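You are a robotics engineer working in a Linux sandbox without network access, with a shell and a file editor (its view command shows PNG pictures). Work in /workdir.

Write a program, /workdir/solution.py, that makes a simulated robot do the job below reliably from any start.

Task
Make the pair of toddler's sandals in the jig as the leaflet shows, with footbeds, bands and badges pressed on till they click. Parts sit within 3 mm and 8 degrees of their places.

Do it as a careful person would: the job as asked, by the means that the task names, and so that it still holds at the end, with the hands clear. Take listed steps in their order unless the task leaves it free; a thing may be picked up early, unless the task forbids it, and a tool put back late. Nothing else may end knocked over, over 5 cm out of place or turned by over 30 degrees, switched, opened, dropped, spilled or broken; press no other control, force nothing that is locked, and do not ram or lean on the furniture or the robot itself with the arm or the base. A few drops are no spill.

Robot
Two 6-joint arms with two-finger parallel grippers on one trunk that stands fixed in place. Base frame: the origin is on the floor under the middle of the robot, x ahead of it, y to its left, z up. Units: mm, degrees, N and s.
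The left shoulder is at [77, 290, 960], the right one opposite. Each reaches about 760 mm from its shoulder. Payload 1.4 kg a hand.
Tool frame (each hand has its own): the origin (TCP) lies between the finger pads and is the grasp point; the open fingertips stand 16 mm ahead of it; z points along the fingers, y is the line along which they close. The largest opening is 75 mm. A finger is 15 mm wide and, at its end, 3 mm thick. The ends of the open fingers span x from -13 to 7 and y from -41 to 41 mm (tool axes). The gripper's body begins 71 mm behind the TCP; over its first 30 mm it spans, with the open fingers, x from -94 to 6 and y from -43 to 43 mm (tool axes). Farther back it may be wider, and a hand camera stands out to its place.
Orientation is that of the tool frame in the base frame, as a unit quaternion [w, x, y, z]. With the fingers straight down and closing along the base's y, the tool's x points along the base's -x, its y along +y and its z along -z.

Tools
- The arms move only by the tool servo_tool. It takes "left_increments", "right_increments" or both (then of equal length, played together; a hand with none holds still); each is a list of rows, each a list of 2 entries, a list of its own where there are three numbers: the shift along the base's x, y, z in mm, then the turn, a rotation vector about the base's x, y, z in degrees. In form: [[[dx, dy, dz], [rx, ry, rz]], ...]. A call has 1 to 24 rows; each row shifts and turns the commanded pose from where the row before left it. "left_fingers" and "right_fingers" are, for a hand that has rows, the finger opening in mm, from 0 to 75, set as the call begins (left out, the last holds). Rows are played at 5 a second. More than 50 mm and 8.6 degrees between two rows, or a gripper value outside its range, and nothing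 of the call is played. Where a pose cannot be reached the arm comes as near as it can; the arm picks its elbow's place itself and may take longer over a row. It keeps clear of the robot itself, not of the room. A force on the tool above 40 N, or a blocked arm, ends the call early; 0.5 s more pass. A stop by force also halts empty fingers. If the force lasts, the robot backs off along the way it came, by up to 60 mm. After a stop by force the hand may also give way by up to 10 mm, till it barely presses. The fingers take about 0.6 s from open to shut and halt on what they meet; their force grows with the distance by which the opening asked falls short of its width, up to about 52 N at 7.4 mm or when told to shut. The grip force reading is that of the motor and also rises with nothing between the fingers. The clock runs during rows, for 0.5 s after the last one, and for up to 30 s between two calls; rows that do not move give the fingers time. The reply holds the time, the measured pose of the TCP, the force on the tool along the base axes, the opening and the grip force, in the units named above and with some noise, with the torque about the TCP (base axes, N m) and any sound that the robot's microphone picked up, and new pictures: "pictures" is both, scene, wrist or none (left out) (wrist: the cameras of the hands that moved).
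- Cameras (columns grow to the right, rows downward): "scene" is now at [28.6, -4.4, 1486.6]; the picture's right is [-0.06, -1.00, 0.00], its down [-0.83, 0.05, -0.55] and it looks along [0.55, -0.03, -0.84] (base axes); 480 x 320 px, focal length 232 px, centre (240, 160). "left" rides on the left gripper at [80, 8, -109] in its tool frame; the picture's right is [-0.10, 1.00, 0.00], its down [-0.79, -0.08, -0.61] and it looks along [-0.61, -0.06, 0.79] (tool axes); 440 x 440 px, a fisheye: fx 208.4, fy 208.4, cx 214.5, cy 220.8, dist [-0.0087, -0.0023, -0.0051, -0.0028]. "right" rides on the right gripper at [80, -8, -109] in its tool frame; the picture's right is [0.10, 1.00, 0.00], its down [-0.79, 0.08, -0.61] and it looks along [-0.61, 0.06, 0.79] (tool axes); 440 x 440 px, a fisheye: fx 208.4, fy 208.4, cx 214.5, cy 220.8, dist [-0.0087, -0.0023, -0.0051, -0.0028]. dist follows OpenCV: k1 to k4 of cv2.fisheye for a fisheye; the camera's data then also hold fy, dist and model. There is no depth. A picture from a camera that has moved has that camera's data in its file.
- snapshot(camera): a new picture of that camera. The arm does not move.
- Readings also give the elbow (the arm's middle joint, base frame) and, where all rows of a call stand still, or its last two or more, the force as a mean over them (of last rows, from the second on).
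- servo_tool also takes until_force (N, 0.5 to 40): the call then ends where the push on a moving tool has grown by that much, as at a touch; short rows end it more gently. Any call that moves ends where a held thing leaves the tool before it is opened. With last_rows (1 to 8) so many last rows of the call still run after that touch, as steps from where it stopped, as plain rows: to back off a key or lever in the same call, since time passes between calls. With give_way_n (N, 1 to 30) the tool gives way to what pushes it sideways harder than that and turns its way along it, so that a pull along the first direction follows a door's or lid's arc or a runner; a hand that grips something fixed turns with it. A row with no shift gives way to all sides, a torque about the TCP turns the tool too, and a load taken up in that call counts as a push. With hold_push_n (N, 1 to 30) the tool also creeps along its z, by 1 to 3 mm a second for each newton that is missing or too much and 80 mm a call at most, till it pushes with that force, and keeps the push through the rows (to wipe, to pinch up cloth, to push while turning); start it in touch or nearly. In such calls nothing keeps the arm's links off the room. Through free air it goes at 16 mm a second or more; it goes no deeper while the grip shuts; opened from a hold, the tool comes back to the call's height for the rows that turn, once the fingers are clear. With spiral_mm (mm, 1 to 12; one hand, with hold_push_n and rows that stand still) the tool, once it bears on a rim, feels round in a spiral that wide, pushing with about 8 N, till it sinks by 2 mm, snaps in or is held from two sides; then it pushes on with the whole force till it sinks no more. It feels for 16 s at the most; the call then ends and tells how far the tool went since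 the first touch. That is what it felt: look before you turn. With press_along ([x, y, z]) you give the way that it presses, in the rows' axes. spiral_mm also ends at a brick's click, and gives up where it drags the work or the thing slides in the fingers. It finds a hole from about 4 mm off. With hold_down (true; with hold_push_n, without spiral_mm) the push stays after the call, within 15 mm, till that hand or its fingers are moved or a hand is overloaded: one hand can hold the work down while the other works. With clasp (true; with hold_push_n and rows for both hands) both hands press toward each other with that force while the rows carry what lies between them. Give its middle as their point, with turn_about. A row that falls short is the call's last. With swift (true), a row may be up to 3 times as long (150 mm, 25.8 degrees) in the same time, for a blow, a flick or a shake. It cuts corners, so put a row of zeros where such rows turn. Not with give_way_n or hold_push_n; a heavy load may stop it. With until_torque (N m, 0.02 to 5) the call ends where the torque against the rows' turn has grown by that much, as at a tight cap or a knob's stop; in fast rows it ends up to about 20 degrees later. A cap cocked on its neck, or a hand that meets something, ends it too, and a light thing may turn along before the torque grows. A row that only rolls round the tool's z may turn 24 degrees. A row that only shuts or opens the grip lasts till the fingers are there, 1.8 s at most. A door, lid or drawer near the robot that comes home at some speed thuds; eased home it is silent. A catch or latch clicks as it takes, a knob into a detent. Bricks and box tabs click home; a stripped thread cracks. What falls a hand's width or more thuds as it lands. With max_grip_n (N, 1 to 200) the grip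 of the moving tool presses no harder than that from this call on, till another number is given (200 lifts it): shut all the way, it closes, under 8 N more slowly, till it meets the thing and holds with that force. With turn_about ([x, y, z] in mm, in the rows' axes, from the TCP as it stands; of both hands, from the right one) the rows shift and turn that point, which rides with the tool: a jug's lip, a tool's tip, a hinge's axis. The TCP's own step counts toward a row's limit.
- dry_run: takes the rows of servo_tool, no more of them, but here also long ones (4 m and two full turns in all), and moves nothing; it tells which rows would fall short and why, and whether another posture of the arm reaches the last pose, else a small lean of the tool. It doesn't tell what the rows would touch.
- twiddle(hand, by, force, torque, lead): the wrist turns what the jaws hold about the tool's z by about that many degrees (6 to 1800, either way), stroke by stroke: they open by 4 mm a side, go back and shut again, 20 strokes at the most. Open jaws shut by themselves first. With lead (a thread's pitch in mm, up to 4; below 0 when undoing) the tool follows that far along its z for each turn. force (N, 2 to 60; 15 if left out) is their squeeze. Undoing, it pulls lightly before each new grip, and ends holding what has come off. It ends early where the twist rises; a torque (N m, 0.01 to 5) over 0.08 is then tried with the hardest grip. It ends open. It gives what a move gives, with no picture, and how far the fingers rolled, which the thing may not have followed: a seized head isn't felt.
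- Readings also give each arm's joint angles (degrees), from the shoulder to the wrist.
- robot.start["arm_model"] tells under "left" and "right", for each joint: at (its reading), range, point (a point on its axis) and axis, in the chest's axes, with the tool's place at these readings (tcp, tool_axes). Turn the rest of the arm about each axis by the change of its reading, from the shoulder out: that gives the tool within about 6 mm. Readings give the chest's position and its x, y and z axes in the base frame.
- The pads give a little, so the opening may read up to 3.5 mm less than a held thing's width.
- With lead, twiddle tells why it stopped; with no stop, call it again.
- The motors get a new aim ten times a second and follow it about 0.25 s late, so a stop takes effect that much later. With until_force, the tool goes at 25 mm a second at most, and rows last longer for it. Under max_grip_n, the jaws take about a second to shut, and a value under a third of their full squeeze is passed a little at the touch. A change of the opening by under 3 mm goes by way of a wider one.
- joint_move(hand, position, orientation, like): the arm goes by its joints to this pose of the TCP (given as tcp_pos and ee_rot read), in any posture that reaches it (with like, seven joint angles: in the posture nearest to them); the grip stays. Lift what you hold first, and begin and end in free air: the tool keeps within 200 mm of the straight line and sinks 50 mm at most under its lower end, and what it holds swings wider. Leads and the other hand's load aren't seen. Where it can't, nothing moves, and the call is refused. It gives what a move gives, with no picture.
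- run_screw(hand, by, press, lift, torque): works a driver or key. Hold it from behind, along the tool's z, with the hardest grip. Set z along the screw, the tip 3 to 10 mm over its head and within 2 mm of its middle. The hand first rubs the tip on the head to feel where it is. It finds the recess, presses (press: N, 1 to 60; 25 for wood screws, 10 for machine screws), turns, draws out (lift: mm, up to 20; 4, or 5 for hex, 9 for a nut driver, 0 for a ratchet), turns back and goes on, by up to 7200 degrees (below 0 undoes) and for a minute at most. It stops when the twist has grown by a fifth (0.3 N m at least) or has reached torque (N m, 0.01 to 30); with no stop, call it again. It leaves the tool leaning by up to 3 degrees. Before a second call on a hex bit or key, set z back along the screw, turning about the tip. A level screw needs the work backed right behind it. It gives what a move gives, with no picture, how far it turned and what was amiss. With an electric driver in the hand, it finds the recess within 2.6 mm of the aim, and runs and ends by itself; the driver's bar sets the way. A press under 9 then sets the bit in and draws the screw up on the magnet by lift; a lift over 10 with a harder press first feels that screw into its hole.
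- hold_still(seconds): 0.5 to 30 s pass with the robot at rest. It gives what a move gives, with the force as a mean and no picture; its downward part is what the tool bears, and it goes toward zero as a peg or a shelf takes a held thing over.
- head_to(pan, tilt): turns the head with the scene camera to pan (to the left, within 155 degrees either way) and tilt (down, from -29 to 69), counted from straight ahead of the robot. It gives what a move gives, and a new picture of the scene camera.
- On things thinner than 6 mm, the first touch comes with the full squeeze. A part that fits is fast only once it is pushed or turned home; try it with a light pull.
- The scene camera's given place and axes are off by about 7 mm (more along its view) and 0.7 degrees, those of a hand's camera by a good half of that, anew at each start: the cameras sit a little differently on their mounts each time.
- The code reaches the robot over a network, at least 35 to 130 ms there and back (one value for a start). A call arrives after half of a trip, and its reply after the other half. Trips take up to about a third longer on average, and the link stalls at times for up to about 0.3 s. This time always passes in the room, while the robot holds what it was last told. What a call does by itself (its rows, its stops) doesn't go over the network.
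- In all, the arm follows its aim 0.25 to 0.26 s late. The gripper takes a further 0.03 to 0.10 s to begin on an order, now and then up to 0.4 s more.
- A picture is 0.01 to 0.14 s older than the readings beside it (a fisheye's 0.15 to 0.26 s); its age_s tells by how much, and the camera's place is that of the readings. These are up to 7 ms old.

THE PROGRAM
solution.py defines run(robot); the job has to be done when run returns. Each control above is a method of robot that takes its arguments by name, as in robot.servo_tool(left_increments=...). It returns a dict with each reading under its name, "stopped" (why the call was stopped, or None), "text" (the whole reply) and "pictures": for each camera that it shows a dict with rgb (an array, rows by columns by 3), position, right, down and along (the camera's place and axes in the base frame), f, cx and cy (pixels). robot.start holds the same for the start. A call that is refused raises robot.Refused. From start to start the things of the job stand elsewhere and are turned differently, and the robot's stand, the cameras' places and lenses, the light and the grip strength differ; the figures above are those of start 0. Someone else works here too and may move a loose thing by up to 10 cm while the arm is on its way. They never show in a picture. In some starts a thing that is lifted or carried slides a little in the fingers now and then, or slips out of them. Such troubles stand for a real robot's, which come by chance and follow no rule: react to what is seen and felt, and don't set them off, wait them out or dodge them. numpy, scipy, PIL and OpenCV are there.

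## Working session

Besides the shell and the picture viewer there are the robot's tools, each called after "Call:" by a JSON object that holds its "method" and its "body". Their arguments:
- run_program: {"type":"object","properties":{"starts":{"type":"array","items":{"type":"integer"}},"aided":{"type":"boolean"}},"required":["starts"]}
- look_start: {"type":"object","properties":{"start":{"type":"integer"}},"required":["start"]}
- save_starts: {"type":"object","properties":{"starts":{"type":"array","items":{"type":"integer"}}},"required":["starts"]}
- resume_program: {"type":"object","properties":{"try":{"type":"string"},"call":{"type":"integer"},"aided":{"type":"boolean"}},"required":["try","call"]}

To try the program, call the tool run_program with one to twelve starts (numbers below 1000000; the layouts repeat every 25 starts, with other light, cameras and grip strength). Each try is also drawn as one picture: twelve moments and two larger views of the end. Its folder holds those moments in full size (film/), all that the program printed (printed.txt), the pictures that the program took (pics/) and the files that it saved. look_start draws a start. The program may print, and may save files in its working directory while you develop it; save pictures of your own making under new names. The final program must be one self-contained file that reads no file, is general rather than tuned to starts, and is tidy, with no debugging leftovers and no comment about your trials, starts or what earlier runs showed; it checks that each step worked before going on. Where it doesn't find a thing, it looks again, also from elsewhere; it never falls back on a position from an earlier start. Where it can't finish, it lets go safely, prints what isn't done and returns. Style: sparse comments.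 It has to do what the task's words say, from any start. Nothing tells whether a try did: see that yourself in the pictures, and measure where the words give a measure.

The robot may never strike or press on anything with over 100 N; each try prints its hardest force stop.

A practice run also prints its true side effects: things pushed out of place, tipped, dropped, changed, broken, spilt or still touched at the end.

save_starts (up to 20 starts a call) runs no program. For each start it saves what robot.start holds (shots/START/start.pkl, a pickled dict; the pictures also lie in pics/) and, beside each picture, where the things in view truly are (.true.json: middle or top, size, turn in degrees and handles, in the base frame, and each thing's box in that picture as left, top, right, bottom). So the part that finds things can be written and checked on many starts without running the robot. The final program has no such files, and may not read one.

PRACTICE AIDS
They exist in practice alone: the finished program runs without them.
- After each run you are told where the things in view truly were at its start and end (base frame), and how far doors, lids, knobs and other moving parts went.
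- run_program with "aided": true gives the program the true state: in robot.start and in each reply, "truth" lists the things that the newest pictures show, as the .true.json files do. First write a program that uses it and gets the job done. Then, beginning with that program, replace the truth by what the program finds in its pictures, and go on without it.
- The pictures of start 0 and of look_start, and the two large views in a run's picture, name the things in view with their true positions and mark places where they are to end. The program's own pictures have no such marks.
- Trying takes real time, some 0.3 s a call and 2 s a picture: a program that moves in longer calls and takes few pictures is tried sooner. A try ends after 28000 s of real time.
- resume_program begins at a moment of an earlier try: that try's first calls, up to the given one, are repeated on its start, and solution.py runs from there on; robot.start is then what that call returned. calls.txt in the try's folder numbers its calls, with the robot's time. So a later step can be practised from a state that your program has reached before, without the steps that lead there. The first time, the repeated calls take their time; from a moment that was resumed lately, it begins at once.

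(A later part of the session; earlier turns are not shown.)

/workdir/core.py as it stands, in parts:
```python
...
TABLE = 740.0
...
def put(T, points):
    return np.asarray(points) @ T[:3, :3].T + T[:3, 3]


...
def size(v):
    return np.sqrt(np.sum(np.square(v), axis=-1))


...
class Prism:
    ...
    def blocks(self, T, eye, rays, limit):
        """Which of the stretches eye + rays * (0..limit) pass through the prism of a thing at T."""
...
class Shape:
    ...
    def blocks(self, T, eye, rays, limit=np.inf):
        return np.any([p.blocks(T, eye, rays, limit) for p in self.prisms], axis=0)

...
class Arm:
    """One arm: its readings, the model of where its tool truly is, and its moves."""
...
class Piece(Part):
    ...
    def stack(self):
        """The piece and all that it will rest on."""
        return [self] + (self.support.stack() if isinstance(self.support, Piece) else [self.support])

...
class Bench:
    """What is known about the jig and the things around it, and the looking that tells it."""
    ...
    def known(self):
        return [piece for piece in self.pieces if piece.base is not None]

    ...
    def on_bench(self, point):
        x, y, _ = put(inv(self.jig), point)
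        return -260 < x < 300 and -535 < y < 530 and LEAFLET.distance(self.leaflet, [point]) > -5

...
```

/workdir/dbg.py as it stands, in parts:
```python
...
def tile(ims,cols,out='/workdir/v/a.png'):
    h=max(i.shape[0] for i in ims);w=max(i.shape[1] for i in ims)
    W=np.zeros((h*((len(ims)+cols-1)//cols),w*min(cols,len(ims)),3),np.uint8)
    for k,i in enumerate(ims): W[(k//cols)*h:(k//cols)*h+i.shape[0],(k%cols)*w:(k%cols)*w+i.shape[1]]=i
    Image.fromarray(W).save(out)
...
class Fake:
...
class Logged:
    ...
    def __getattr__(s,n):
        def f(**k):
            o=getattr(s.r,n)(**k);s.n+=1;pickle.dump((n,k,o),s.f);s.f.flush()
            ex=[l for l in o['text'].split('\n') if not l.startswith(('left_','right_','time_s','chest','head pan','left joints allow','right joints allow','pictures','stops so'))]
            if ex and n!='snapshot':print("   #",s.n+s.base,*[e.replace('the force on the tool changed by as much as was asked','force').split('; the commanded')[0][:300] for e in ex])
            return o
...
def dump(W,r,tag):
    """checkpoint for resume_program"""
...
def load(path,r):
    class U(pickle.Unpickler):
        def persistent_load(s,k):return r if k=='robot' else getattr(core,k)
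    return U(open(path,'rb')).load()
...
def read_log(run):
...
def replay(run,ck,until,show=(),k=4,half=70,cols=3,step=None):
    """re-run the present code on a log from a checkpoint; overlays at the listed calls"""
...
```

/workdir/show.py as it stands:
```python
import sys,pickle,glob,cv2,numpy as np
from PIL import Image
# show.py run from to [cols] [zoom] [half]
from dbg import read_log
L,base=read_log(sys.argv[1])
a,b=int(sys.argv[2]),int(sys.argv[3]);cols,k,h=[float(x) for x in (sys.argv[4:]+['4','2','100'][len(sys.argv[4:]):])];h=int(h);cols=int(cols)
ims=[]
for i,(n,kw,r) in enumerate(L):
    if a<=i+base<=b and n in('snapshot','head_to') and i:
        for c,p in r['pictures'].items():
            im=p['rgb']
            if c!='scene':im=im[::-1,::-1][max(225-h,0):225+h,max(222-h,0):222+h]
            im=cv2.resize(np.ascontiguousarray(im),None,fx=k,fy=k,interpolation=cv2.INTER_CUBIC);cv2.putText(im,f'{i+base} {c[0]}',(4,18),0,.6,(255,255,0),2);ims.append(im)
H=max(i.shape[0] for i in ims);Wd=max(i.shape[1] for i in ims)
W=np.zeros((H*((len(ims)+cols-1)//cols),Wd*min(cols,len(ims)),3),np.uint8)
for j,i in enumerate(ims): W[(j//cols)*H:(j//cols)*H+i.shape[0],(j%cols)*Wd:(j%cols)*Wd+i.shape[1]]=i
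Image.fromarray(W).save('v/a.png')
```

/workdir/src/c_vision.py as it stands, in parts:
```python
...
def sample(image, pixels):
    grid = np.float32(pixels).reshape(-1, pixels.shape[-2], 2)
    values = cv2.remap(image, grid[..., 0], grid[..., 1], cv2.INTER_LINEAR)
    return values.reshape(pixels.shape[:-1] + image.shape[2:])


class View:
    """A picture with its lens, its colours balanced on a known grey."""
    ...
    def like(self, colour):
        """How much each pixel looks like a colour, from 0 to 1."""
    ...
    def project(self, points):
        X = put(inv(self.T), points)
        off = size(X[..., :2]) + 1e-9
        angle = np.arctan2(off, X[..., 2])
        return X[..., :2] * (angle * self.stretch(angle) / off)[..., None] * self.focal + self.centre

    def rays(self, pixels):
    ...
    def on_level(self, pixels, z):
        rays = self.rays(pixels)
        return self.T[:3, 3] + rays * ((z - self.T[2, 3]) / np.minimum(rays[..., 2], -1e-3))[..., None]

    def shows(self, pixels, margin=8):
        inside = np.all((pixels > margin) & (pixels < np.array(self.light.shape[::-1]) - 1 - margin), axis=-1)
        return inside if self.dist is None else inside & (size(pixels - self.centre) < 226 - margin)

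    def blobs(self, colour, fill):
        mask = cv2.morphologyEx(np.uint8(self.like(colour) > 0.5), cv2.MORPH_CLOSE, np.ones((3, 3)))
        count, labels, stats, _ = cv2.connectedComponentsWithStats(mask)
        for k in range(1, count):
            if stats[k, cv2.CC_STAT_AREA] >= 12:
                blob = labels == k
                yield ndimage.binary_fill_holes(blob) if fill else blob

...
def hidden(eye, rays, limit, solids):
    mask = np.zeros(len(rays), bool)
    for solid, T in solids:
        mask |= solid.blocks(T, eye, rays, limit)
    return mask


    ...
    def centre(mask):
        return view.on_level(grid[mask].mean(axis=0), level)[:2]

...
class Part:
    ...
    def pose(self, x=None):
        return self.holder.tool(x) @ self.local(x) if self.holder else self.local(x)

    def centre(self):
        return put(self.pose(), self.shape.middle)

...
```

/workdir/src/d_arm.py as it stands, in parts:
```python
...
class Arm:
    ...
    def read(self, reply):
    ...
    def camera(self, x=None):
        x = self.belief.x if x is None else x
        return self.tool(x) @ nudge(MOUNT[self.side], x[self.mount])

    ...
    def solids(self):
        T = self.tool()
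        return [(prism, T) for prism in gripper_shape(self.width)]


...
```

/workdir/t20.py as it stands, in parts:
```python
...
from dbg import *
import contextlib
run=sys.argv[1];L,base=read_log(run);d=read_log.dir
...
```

View /workdir/v/b.png

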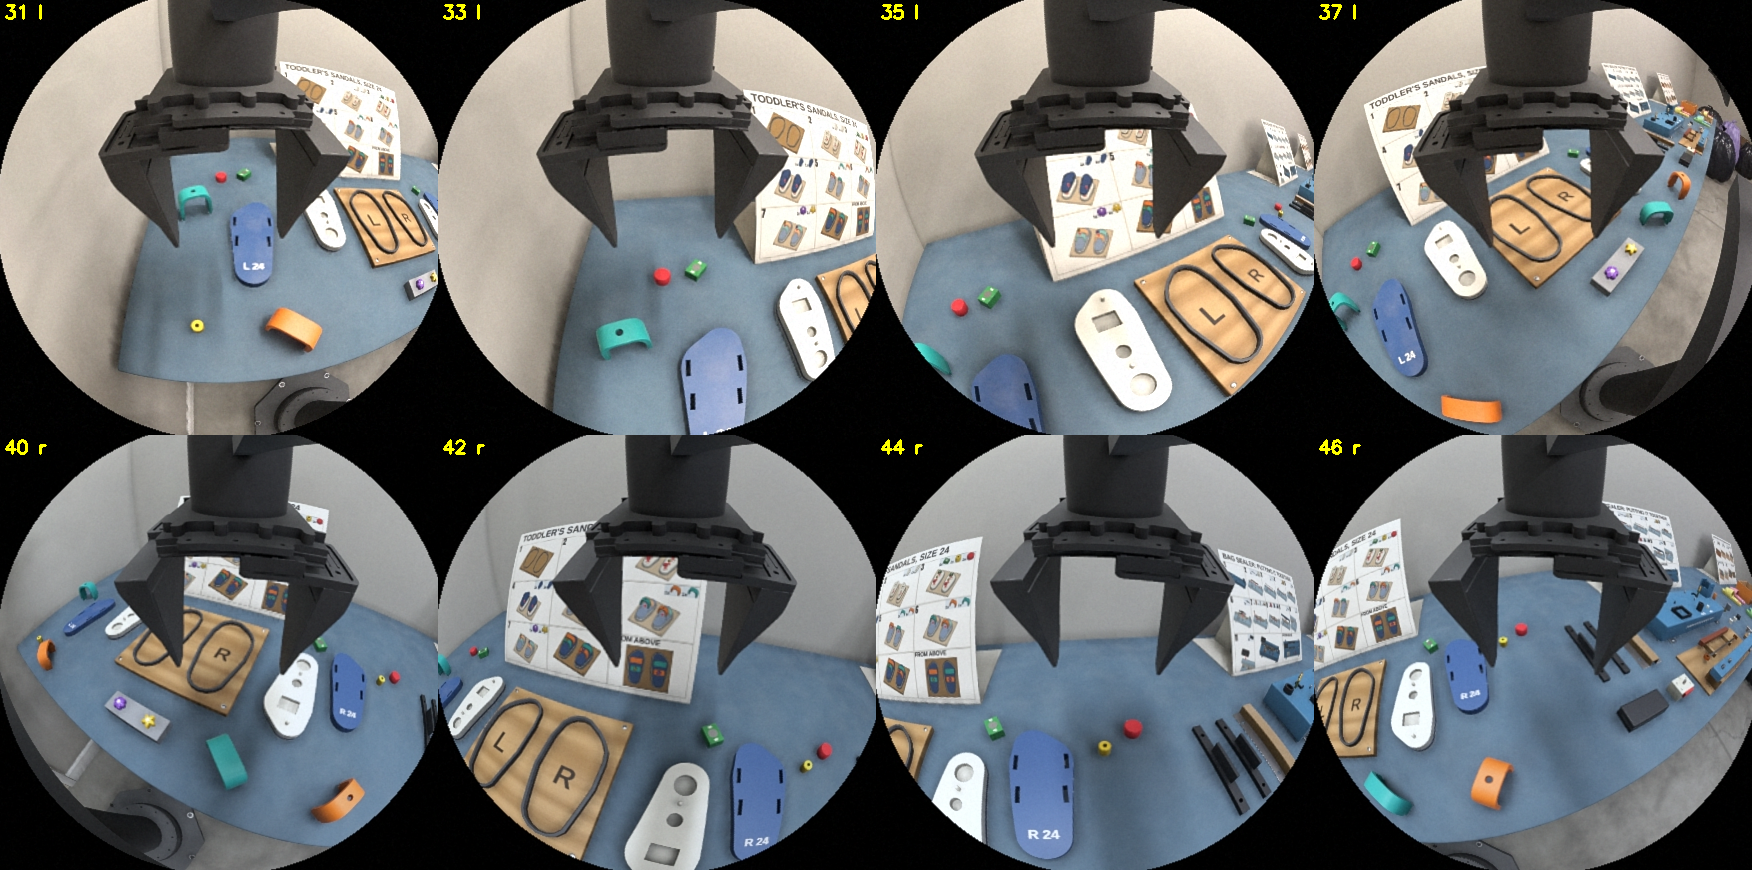

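View /workdir/v/a.png

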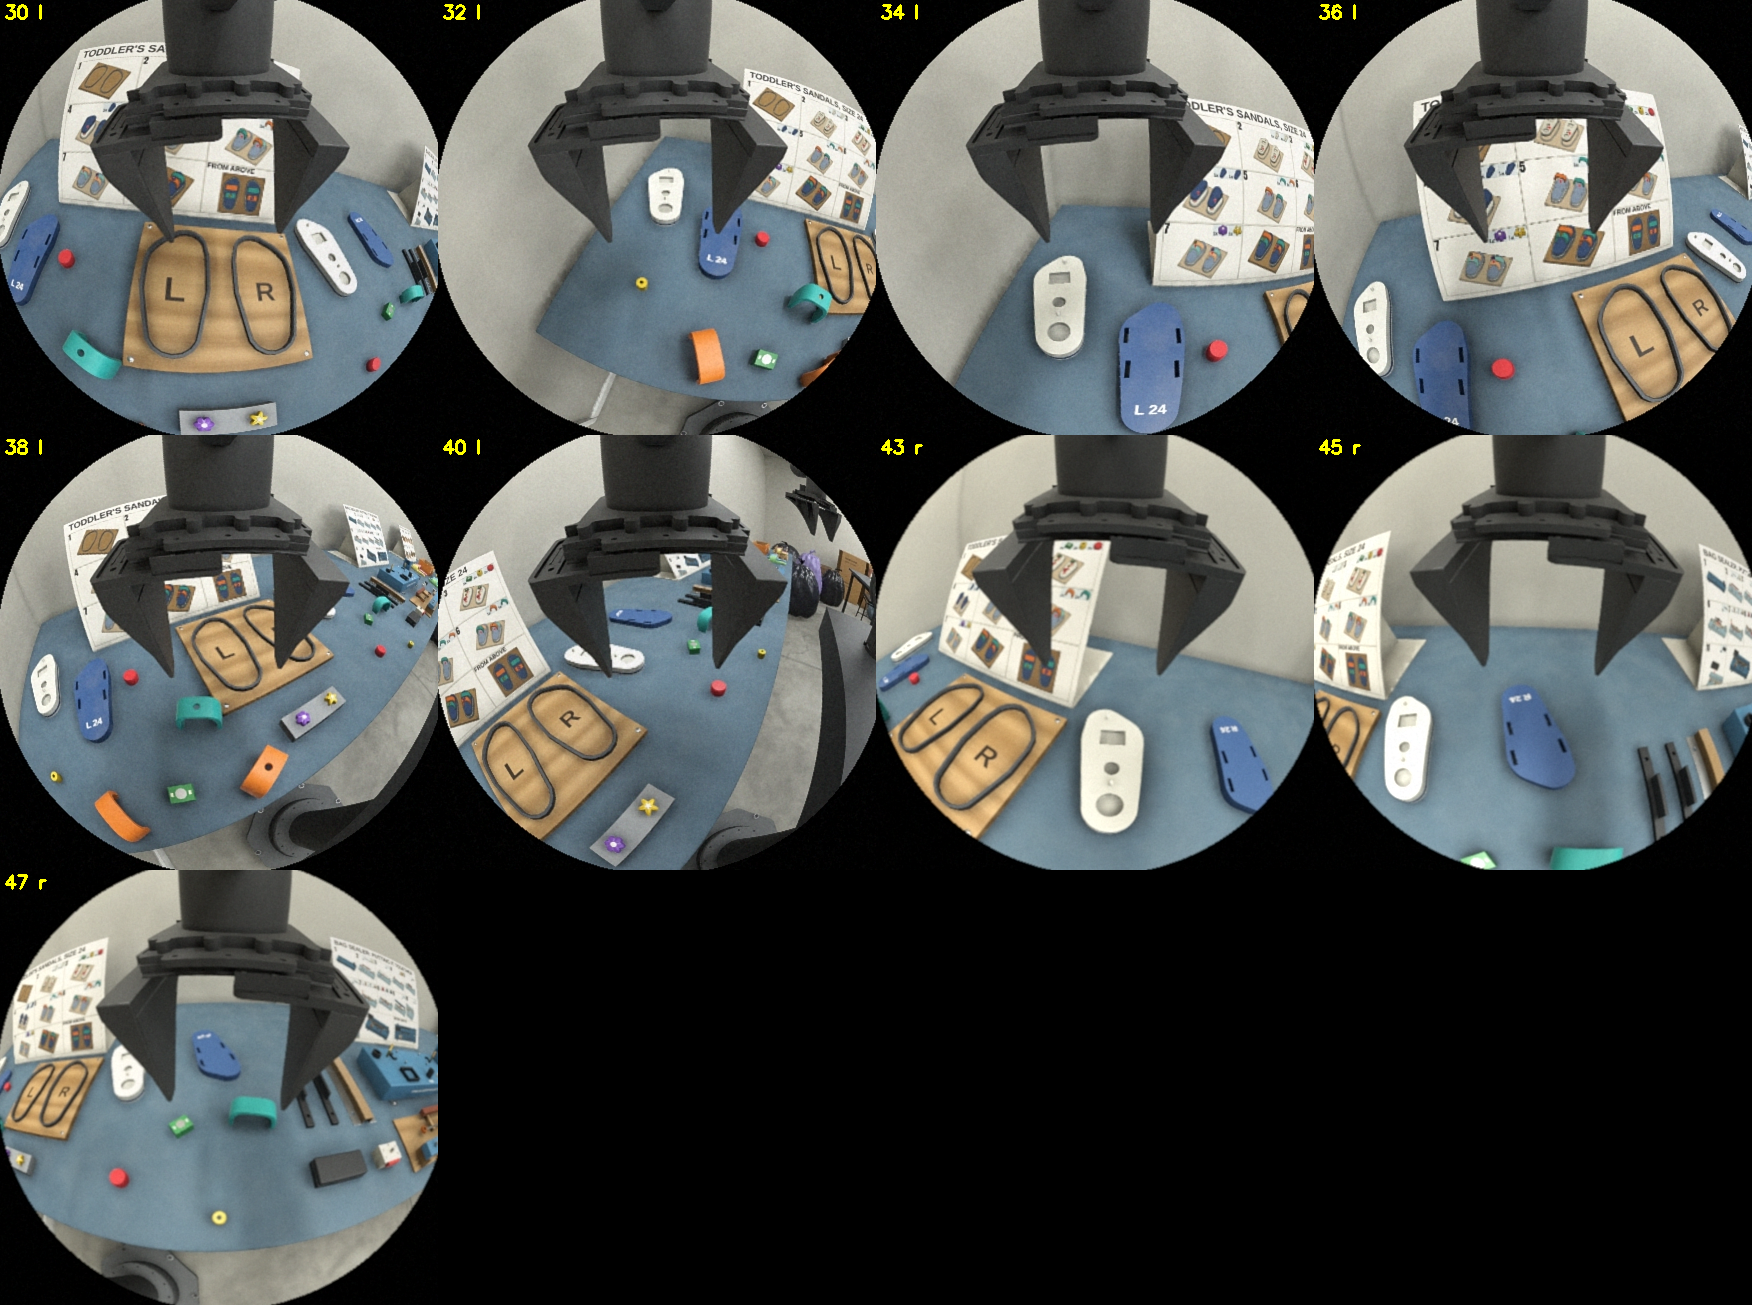

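```bash
cd /workdir && cat > t25.py <<'E'
from dbg import *
core.say=lambda *a:0
ims=[]
for run,n in (('022_37',46),('022_37',40),('022_37',31),('022_45',38),('022_45',32)):
    s=Bench.sightings;got={}
    def spy(W,arm,view,*a):
        if arm.robot.i==n:
            for blob in view.blobs('orange',False):
                px=np.argwhere(blob)[:,::-1];pt=view.on_level(px.mean(0),TABLE+15)
                if len(px)>60:print(run,n,len(px),pt,W.on_bench(pt),np.percentile(view.hue[blob],[5,50,95]),np.percentile(view.saturation[blob],[5,50,95]))
            m=view.like('orange');im=np.uint8(np.clip(view.image,0,255));im[m>.5]=(255,0,255);ims.append(im[::-1,::-1])
            sel=(view.saturation>.25)&(np.abs(view.hue)<35)
            print('hist',np.histogram(view.hue[sel],np.arange(-35,36,5))[0], arm.grey/arm.grey.mean())
            raise EOFError
        return []
    Bench.sightings=spy
    replay(run,0,n+1);Bench.sightings=s
tile(ims,3)
E
python3 t25.py
```

```text
022_37 46 356 [ 302.59 -346.09  755.  ] True [-9.53 -3.84 -3.09] [0.26 0.34 0.41]
022_37 46 295 [ 339.26 -370.63  755.  ] True [-9.04 -3.47 -2.99] [0.26 0.32 0.38]
022_37 46 201 [  591.36 -1967.3    755.  ] False [-11.9   -5.39  -4.5 ] [0.27 0.35 0.38]
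hist [ 70   1   2  15  47 309 538   0   0   0   0   7  16   0] [0.98 1.   1.02]
022_37 40 400 [ 299.77 -359.58  755.  ] True [-11.37  -5.79  -3.27] [0.26 0.36 0.43]
022_37 40 183 [ 340.04 -383.51  755.  ] True [-12.79  -2.85  -1.31] [0.25 0.28 0.38]
022_37 40 288 [294.27 263.51 755.  ] True [-10.28  -6.53  -3.83] [0.27 0.36 0.43]
hist [ 49   0   0   0 133 394 368   1   1   1  13  29   6   0] [0.98 1.   1.02]
022_37 31 161 [316.64 264.64 755.  ] True [-9.68 -4.53  1.3 ] [0.26 0.36 0.39]
hist [48  0  0  4 22 78 71 86 38  0  0  5 14 44] [1.06 1.   0.94]
022_45 38 1116 [300.12 364.8  755.  ] True [-9.46 -5.57 -4.37] [0.29 0.37 0.42]
022_45 38 503 [286.34 185.83 755.  ] True [-10.9   -5.66  -4.35] [0.26 0.37 0.43]
022_45 38 335 [306.8  152.06 755.  ] True [-8.85 -5.16 -3.61] [0.25 0.28 0.34]
022_45 38 96 [  639.53 -1921.12   755.  ] False [-11.83  -5.19  -3.34] [0.26 0.33 0.37]
hist [ 166    0    0    2  118 1287  657    0    0    0   22   49    2    0] [1.01 1.02 0.98]
022_45 32 315 [291.63 185.49 755.  ] True [-11.41  -8.31  -6.87] [0.25 0.34 0.39]
022_45 32 750 [302.54 358.87 755.  ] True [-8.49 -5.37 -4.07] [0.25 0.32 0.4 ]
hist [ 99   0   4  25  84 733 265   0   0   0   7  68   0   0] [1.01 1.01 0.98]
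```

View /workdir/v/a.png

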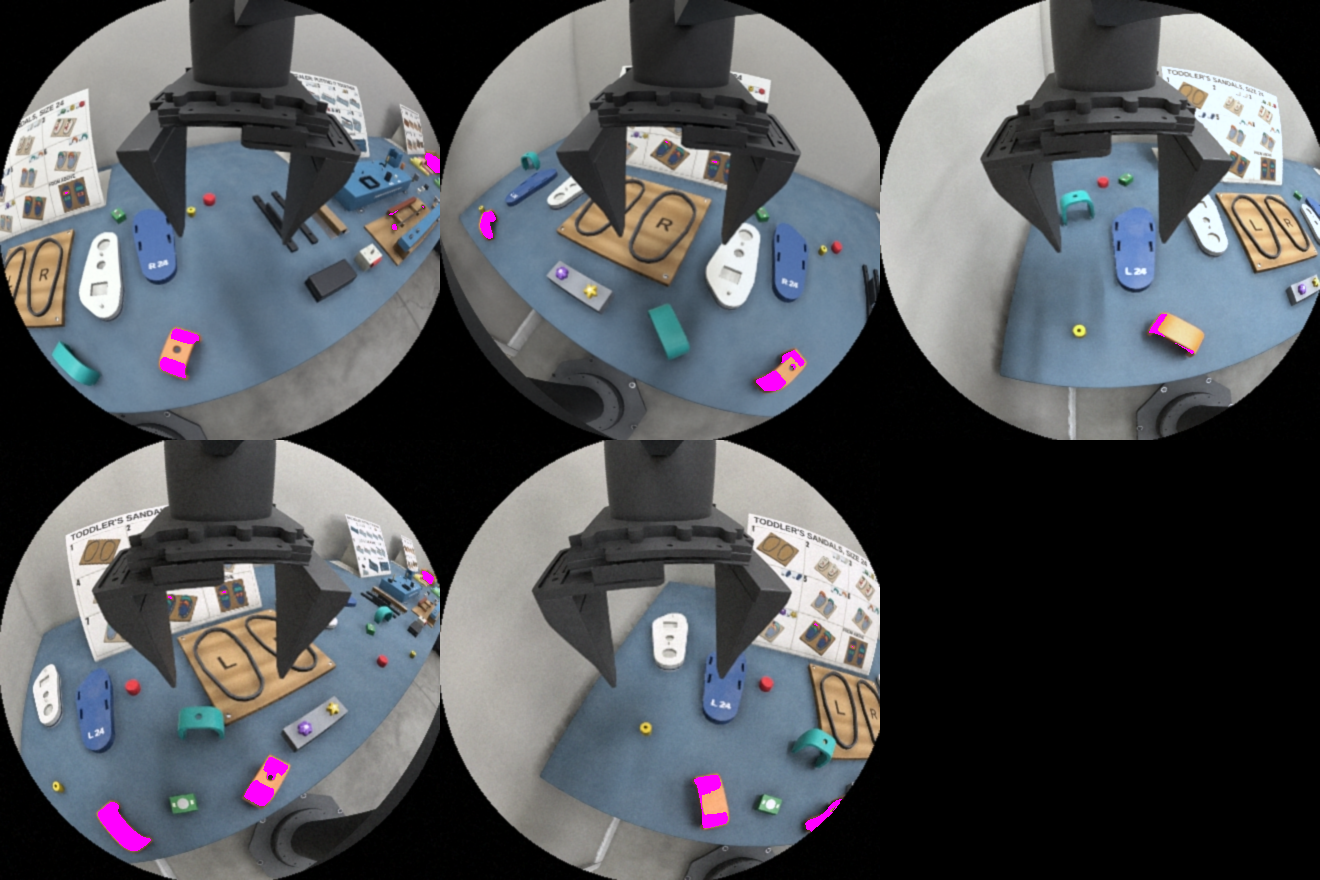

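```bash
cd /workdir && nproc && free -g | head -2 && cat > t26.py <<'E'
# labelled pixels from replays
from dbg import *
core.say=lambda *a:0
run=sys.argv[1];out=collections.defaultdict(list);store={}
snap=Arm.snapshot;pend=[];rng=np.random.default_rng(0)
init=Bench.__init__
def i2(W,r):init(W,r);store['W']=W
Bench.__init__=i2
G=np.mgrid[0:440:2,0:440:2].reshape(2,-1).T
def label(arm,view):
    W=store['W']
    if not W.known():return
    g=G[view.shows(G,10)];rays=view.rays(g);eye=view.T[:3,3];free=~hidden(eye,rays,np.inf,arm.solids())
    parts=[p for p in W.known()+W.fixed if size(p.centre()-eye)<420]
    M={p:p.shape.blocks(p.pose(),eye,rays) for p in parts}
    for p in parts:
        m=M[p]&free
        for o in parts:
            if o is not p and o.name!='jig' and (size(o.centre()-eye)<size(p.centre()-eye)+25 or p.name=='jig'):m=m&~M[o]
        im=np.zeros((220,220),np.uint8);im[g[m,1]//2,g[m,0]//2]=1;im=cv2.erode(im,np.ones((3,3)) if p.shape.small or p.name=='rim' else np.ones((5,5)));px=np.argwhere(im)*2
        if len(px):
            px=px[rng.choice(len(px),min(len(px),60),False)];out[p.shape.colour].append(np.c_[view.image[px[:,0],px[:,1]],view.hue[px[:,0],px[:,1]],view.saturation[px[:,0],px[:,1]],np.full(len(px),view.level),view.like(p.shape.colour)[px[:,0],px[:,1]]])
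pl=Arm.play
def play(a,*x,**k):
    if pend:label(*pend.pop());pend.clear()
    return pl(a,*x,**k)
Arm.play=play
def spy(a):
    v=snap(a);pend.append((a,v));return v
Arm.snapshot=spy
with __import__('contextlib').redirect_stdout(io.StringIO()):
    try:replay(run,0,9999)
    except Exception as e:pass
pickle.dump({k:np.vstack(v) for k,v in out.items()},open(f'v/px_{run}.pkl','wb'))
E
export OMP_NUM_THREADS=1 OPENBLAS_NUM_THREADS=1; time (for r in 022_28 022_31 022_37 022_40 022_42 022_45 022_46 022_47; do echo $r; done | xargs -P 8 -n1 python3 t26.py); ls v/px_*; python3 -c "import matplotlib; print(matplotlib.__version__)"
```

```text
2
               total        used        free      shared  buff/cache   available
Mem:               3           0           3           0           0           3
v/px_022_28.pkl
v/px_022_31.pkl
v/px_022_37.pkl
v/px_022_40.pkl
v/px_022_42.pkl
v/px_022_45.pkl
v/px_022_46.pkl
v/px_022_47.pkl
real	5m30.508s
user	10m43.192s
sys	0m3.039s
Traceback (most recent call last):
  File "<string>", line 1, in <module>
    import matplotlib; print(matplotlib.__version__)
    ^^^^^^^^^^^^^^^^^
ModuleNotFoundError: No module named 'matplotlib'
```

```bash
cd /workdir && cat > t27.py <<'E'
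from dbg import *
D=collections.defaultdict(list)
for f in sorted(glob.glob('v/px_*.pkl')):
    d=pickle.load(open(f,'rb'))
    print(f[5:-4],{k:round(float(np.mean(v[:,6]>.5)),2) for k,v in sorted(d.items())},'level',np.median(d['wood'][:,5]).round())
    for k,v in d.items():D[k].append(v)
D={k:np.vstack(v) for k,v in D.items()}
col={'orange':(255,120,0),'wood':(120,80,20),'yellow':(200,200,0),'red':(255,0,60),'teal':(0,180,170),'green':(0,200,0),'blue':(0,60,255),'purple':(170,0,255),'white':(150,150,150),'rim':(0,0,0)}
def plot(keys,fx,fy,xr,yr,t):
    im=np.full((500,600,3),255,np.uint8)
    for gx in np.linspace(*xr,11):u=int((gx-xr[0])/(xr[1]-xr[0])*599);im[:,u]=220;cv2.putText(im,f'{gx:.3g}',(u,495),0,.4,(0,0,0))
    for gy in np.linspace(*yr,11):v=int(499-(gy-yr[0])/(yr[1]-yr[0])*499);im[v]=220;cv2.putText(im,f'{gy:.3g}',(0,v),0,.4,(0,0,0))
    for k in keys:
        v=D[k][np.random.default_rng(0).permutation(len(D[k]))[:14000]];u=np.int32((fx(v)-xr[0])/(xr[1]-xr[0])*599);w=np.int32(499-(fy(v)-yr[0])/(yr[1]-yr[0])*499);ok=(u>=0)&(u<600)&(w>=0)&(w<500);im[w[ok],u[ok]]=col[k]
    cv2.putText(im,t,(60,20),0,.6,(0,0,0));return im
H=lambda v:v[:,3];S=lambda v:v[:,4];R=lambda v:v[:,:3].max(1);H2=lambda v:v[:,3]%360
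tile([plot(['wood','orange','yellow','red'],H,S,(-60,40),(0,.6),'hue sat'),plot(['wood','orange'],R,S,(0,280),(0,.6),'max sat'),plot(['wood','orange','yellow','red'],H,R,(-60,40),(0,280),'hue max'),
plot(['teal','green','blue','purple'],H2,S,(70,290),(0,.6),'hue sat'),plot(['teal','blue','purple','green'],R,S,(0,280),(0,.6),'max sat'),plot(['white','red','yellow'],R,S,(0,280),(0,.6),'max sat')],3)
E
python3 t27.py
```

```text
022_28 {'blue': 0.97, 'green': 0.75, 'orange': 0.98, 'purple': 0.87, 'red': 0.73, 'rim': 0.99, 'teal': 1.0, 'white': 0.82, 'wood': 0.99, 'yellow': 0.91} level 98.0
022_31 {'blue': 0.95, 'green': 0.72, 'orange': 1.0, 'purple': 0.9, 'red': 0.77, 'rim': 0.97, 'teal': 0.99, 'white': 0.72, 'wood': 0.99, 'yellow': 0.94} level 99.0
022_37 {'blue': 0.97, 'green': 0.83, 'orange': 0.83, 'purple': 0.89, 'red': 0.63, 'rim': 0.95, 'teal': 0.99, 'white': 0.62, 'wood': 0.97, 'yellow': 0.9} level 132.0
022_40 {'blue': 0.98, 'green': 0.81, 'orange': 0.98, 'purple': 0.89, 'red': 0.61, 'rim': 0.97, 'teal': 1.0, 'white': 0.78, 'wood': 0.99, 'yellow': 0.9} level 100.0
022_42 {'blue': 0.97, 'green': 0.72, 'orange': 0.99, 'purple': 0.88, 'red': 0.65, 'rim': 1.0, 'teal': 0.98, 'white': 0.84, 'wood': 0.99, 'yellow': 0.88} level 97.0
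022_45 {'blue': 0.98, 'green': 0.63, 'orange': 0.67, 'purple': 0.83, 'red': 0.67, 'rim': 0.99, 'teal': 0.99, 'white': 0.73, 'wood': 0.99, 'yellow': 0.89} level 126.0
022_46 {'blue': 0.99, 'green': 0.62, 'orange': 0.99, 'purple': 0.86, 'red': 0.96, 'rim': 0.98, 'teal': 1.0, 'white': 0.79, 'wood': 0.99, 'yellow': 0.93} level 108.0
022_47 {'blue': 0.98, 'green': 0.66, 'orange': 0.95, 'purple': 0.9, 'red': 0.6, 'rim': 0.98, 'teal': 0.97, 'white': 0.74, 'wood': 0.99, 'yellow': 0.92} level 104.0
```

View /workdir/v/a.png

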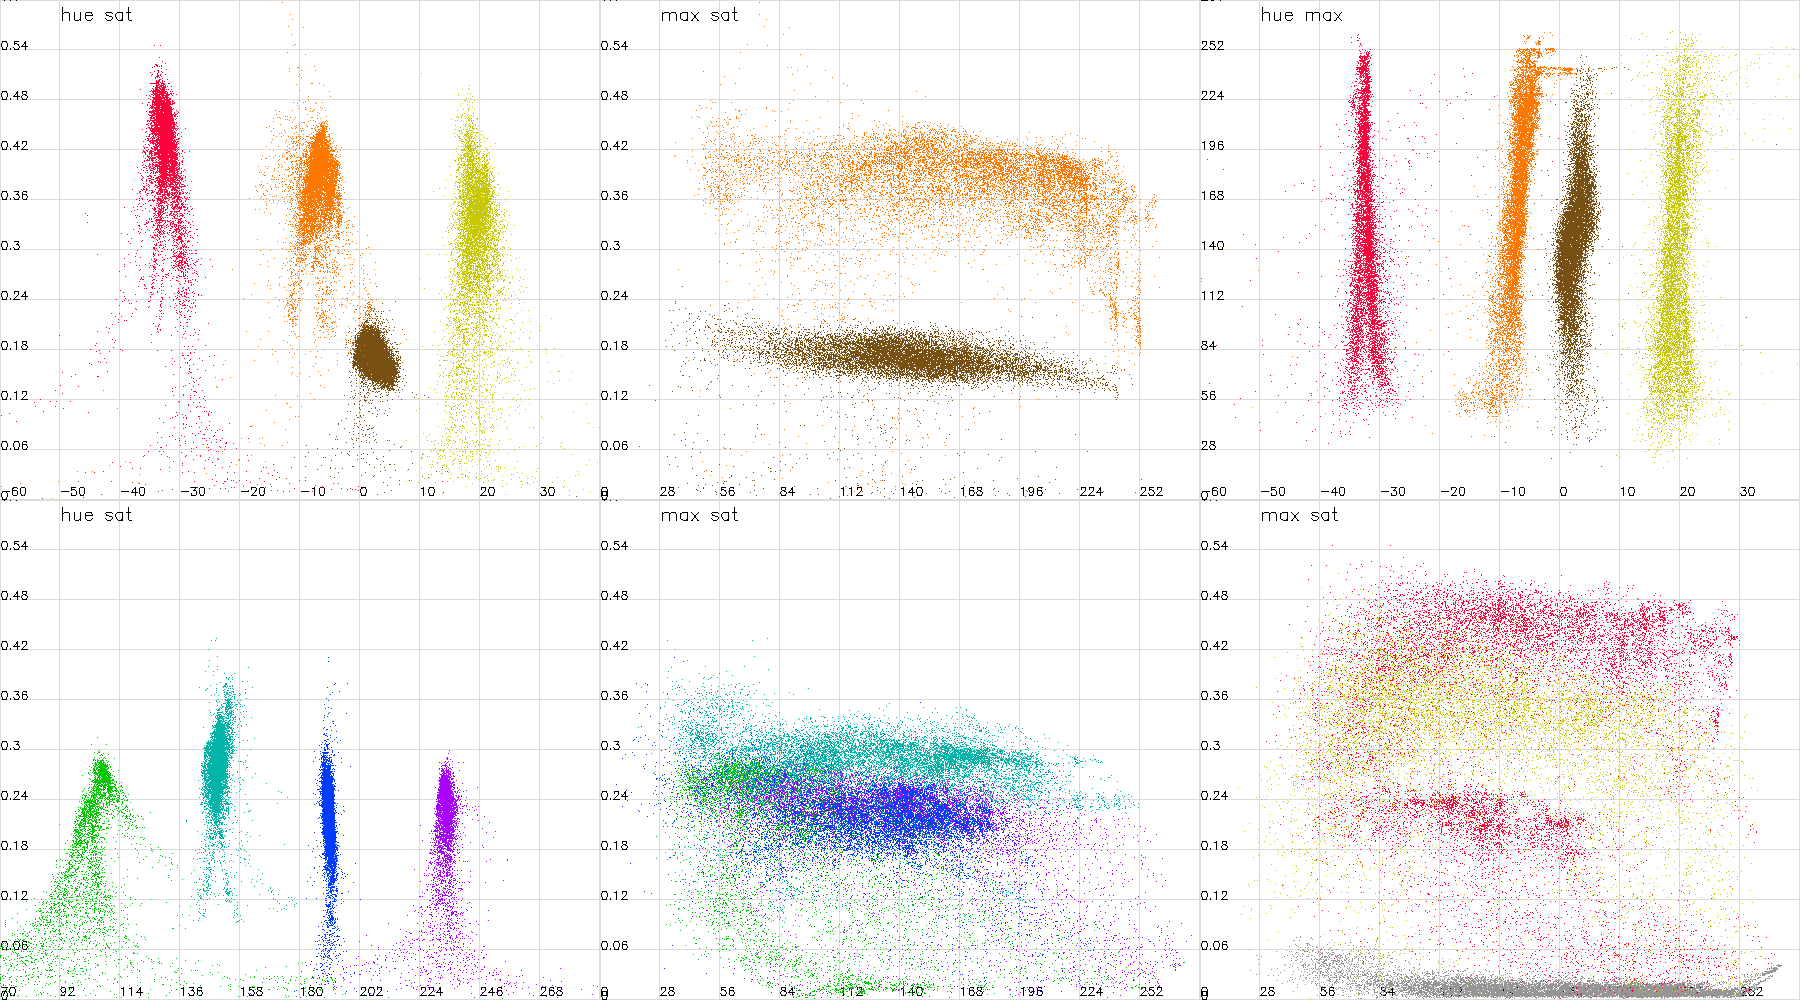

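```bash
cd /workdir && sed -n '/checkpoint 182/,/checkpoint 234/p' runs/022_start47/out.txt | cut -c1-200 | head -50; sed -n '/checkpoint 157/,/checkpoint 209/p' runs/022_start40/out.txt | cut -c1-200 | head -40; python3 show.py 022_47 183 205 5 2.5 75; cp v/a.png v/b.png;  python3 show.py 022_40 158 195 5 2.5 75
```

```text
== checkpoint 182 right light module
plan right light module right 28 30 False
confirm right light module 0.58 [ 386.77 -451.3   747.71]
resight right light module [(np.float64(0.58), np.float64(4.46), array([ 389.73, -449.94,  739.7 ]))]
the right light module is not where it was
resight right light module [(np.float64(0.92), np.float64(1.55), array([ 388.85, -449.09,  739.7 ]))]
plan right light module right 28 30 False
confirm right light module 0.65 [ 386.48 -450.68  747.72]
resight right light module [(np.float64(0.61), np.float64(4.34), array([ 389.46, -449.75,  739.7 ]))]
the right light module is not where it was
resight right light module [(np.float64(0.91), np.float64(1.54), array([ 389.15, -448.96,  739.7 ]))]
plan right light module right 28 30 False
confirm right light module 0.78 [ 387.19 -450.46  747.73]
   # 197 stopped in row 16 (right hand): force
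   # 198 stopped in row 5 (right hand): force
touch 0.48
confirm right light module 0.68 [ 387.31 -449.82  747.75]
resight right light module [(np.float64(0.66), np.float64(5.94), array([ 389.85, -449.1 ,  739.7 ]))]
confirm right light module 0.42 [ 389.61 -448.83  747.7 ]
the right light module is not where it was
resight right light module [(np.float64(0.92), np.float64(1.55), array([ 388.61, -448.41,  739.7 ]))]
plan right light module right 28 30 False
confirm right light module 0.83 [ 387.65 -449.37  747.72]
   # 207 stopped in row 17 (right hand): force
   # 208 stopped in row 4 (right hand): force
touch 0.52
confirm right light module 0.63 [ 387.72 -448.71  747.74]
resight right light module [(np.float64(0.65), np.float64(6.02), array([ 389.21, -448.74,  739.7 ]))]
the right light module is not where it was
resight right light module [(np.float64(0.93), np.float64(1.55), array([ 388.07, -448.91,  739.7 ]))]
plan right light module right 28 30 False
confirm right light module 0.9 [ 387.36 -449.27  747.72]
   # 216 stopped in row 17 (right hand): force
   # 217 stopped in row 4 (right hand): force
touch 0.08
confirm right light module 0.67 [ 387.25 -449.54  747.76]
resight right light module [(np.float64(0.65), np.float64(6.04), array([ 390.32, -446.87,  739.7 ]))]
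confirm right light module 0.68 [ 387.9  -449.03  747.68]
grip 28.8 30 [ 0.11 -0.5   1.03 -0.04  0.03 -0.03]
refit right light module 0.78 None [-0.73 -0.01 -0.53 -0.3   0.03  0.41]
watch {'jig': 0.96, 'rim': 1.0, 'left sole': 0.99, 'right sole': 1.0} [ 0.29  0.11 -0.09  0.02 -0.13  0.05]
refit right light module 0.78 None [-0.66 -0.03 -0.54 -0.47  0.16  0.56]
watch {'jig': 1.0, 'rim': 1.0, 'left sole': 0.98, 'right sole': 0.94} [ 0.25  0.29 -0.26  0.03 -0.06  0.02]
   near [-0.41 -0.28  9.02 -0.37  0.06  0.1 ]
   # 230 stopped in row 9 (right hand): force
   # 231 stopped in row 8 (right hand): force
   miss [ 0.49  0.56  1.75 -0.25 -0.51  0.14] 1.92 [-0.8 -0.8  2.8] 0
watch {'jig': 1.0, 'rim': 0.93, 'left sole': 0.99, 'right sole': 1.0} [ 0.31 -0.41 -1.37  0.03 -0.04  0.07]
refit right light module 0.81 None [ 0.16  0.21  0.16 -0.01 -0.01  0.22]
inspect right light module 0.81 0.4 [ 0.18  0.23  0.17 -0.01 -0.01  0.23]
== checkpoint 157 right light module
plan right light module right 12 30 False
confirm right light module 0.83 [ 588.43 -239.08  747.71]
   # 162 stopped in row 4 (right hand): force
confirm right light module 0.83 [ 588.51 -238.77  747.74]
grip 28.9 30 [ 2.95 -0.06  2.96 -0.01 -0.5  -0.07]
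refit right light module 0.74 (7, 0) [-1.97  0.41 -0.65 -0.29  0.05  0.68]
watch {'jig': 0.94, 'rim': 1.0, 'left sole': 1.0, 'right sole': 0.96} [-0.93 -0.43 -0.43 -0.07 -0.05 -0.11]
refit right light module 0.53 None [-2.05  0.15 -0.42 -0.34  0.09  1.06]
watch {'jig': 0.93, 'rim': 0.98, 'left sole': 1.0, 'right sole': 0.94} [-0.65 -0.08  0.51 -0.04 -0.16 -0.03]
   near [-0.33  0.72 10.06  0.15 -0.33 -0.07]
   # 176 stopped in row 8 (right hand): force
   # 177 stopped in row 5 (right hand): force
refit right light module 0.25 None [-2.15  0.16 -0.27 -0.33  0.1   1.06]
the right light module sits badly in the fingers
refit right light module 0.84 None [-2.06  0.16 -0.45 -0.19  0.2   0.71]
watch {'jig': 0.9, 'rim': 0.59, 'left sole': 1.0, 'right sole': 0.99} [-0.31  0.25 -0.35 -0.04 -0.14 -0.09]
   # 183 stopped in row 9 (right hand): force
   # 184 stopped in row 4 (right hand): force
plan right light module right 12 22 False
confirm right light module 0.96 [ 444.02 -195.61  747.98]
   # 190 stopped in row 17 (right hand): force
   # 191 stopped in row 5 (right hand): force
touch -0.42
confirm right light module 0.94 [ 444.15 -195.61  747.99]
grip 20.8 22 [-0.7  -0.69 -0.99 -0.13  0.13  0.06]
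refit right light module 0.95 None [-0.63  0.09 -0.29 -0.05  0.42  0.1 ]
watch {'jig': 0.7, 'rim': 0.65, 'left sole': 1.0, 'right sole': 0.99} [-0.71 -0.18  0.27 -0.08 -0.04 -0.01]
refit right light module 0.79 None [-0.44  0.09 -0.2  -0.08  0.37  0.17]
watch {'jig': 0.79, 'rim': 0.64, 'left sole': 1.0, 'right sole': 0.95} [-0.8  -0.43  0.08 -0.06 -0.08  0.06]
   near [ 0.41  0.27 10.38  0.07  0.02  0.02]
   # 205 stopped in row 10 (right hand): force
   # 206 stopped in row 6 (right hand): force
   miss [-0.17 -0.15  0.45 -0.08  0.18 -0.01] 0.5 [-0.9 -1.2  1.9] 0
watch {'jig': 0.73, 'rim': 0.69, 'left sole': 1.0, 'right sole': 0.96} [-0.88 -0.58 -0.66 -0.06  0.03  0.04]
refit right light module 0.89 None [ 0.27 -0.2  -0.1   0.    0.01 -0.32]
inspect right light module 0.89 0.48 [ 0.29 -0.21 -0.11  0.01  0.01 -0.34]
== checkpoint 209 right squeaker
```

View /workdir/v/b.png

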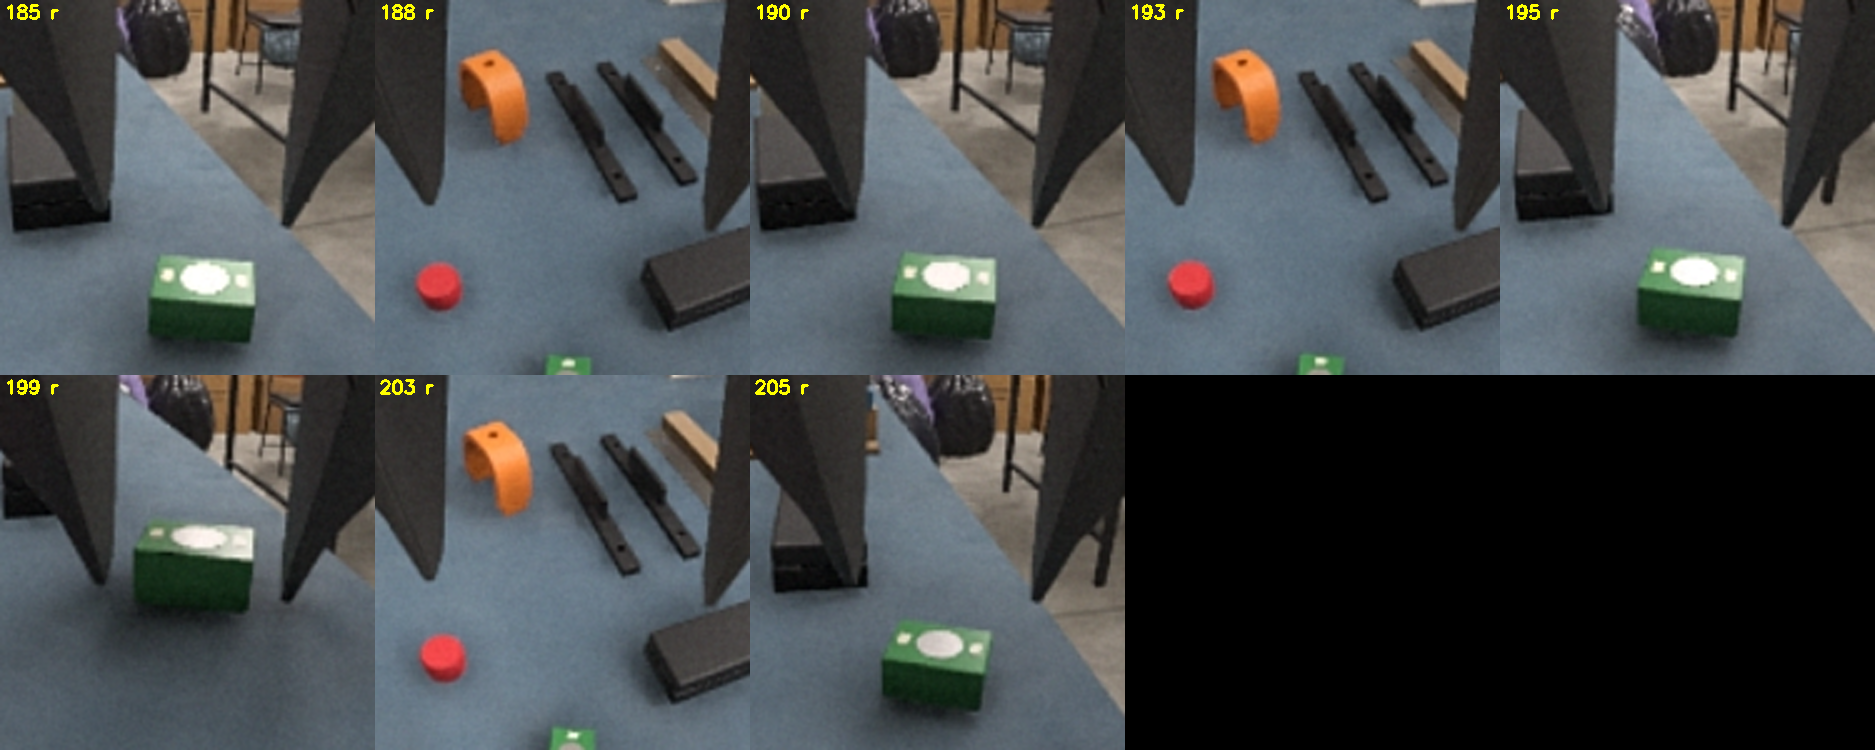

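View /workdir/v/a.png

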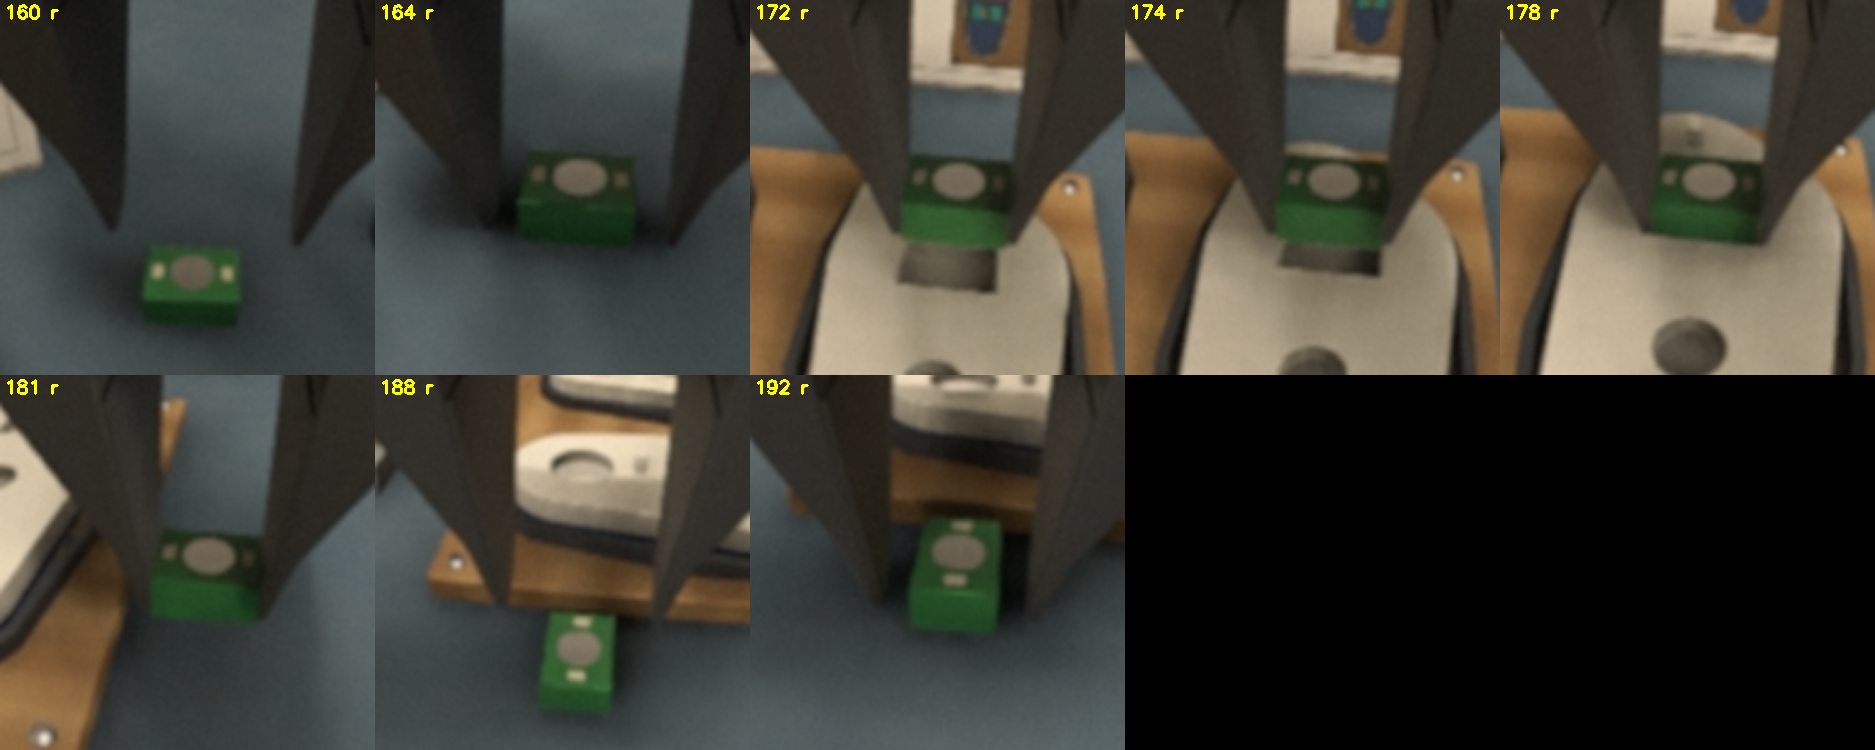

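```bash
cd /workdir && cat > t28.py <<'E'
from dbg import *
core.say=lambda *a:0
ims=[]
for run in ('022_28','022_31','022_37','022_40','022_42','022_45','022_46','022_47','022_50'):
    L,base=read_log(run);cks=sorted(glob.glob(read_log.dir+'/ck_*'))
    if not cks:continue
    W=load(cks[0],Fake(L[0][2]));n=int(cks[0][-8:-4]);arm=W.arms[1]
    X,Y=np.mgrid[330:-280:-1.5,-380:-750:-1.5];P=put(W.jig,np.stack([X,Y,0*X],-1));out=[]
    for j in (n-2,n):
        arm.read(L[j-1][2]);v=View(L[j][2]['pictures']['right'],arm.grey);v.T=arm.camera();out.append(sample(v.image,v.project(P)))
    im=np.uint8(np.clip(np.where((X>20)[...,None],out[0],out[1]),0,255)).copy()
    for y in (-500,-550,-600):im[:,int((-380-y)/1.5)]=(255,255,0)
    for x in (-200,0,200):im[int((330-x)/1.5)]=(255,255,0)
    cv2.putText(im,run,(4,18),0,.6,(255,255,0),2);ims.append(im)
tile(ims,8)
E
python3 t28.py
```

```text
(no output)
```

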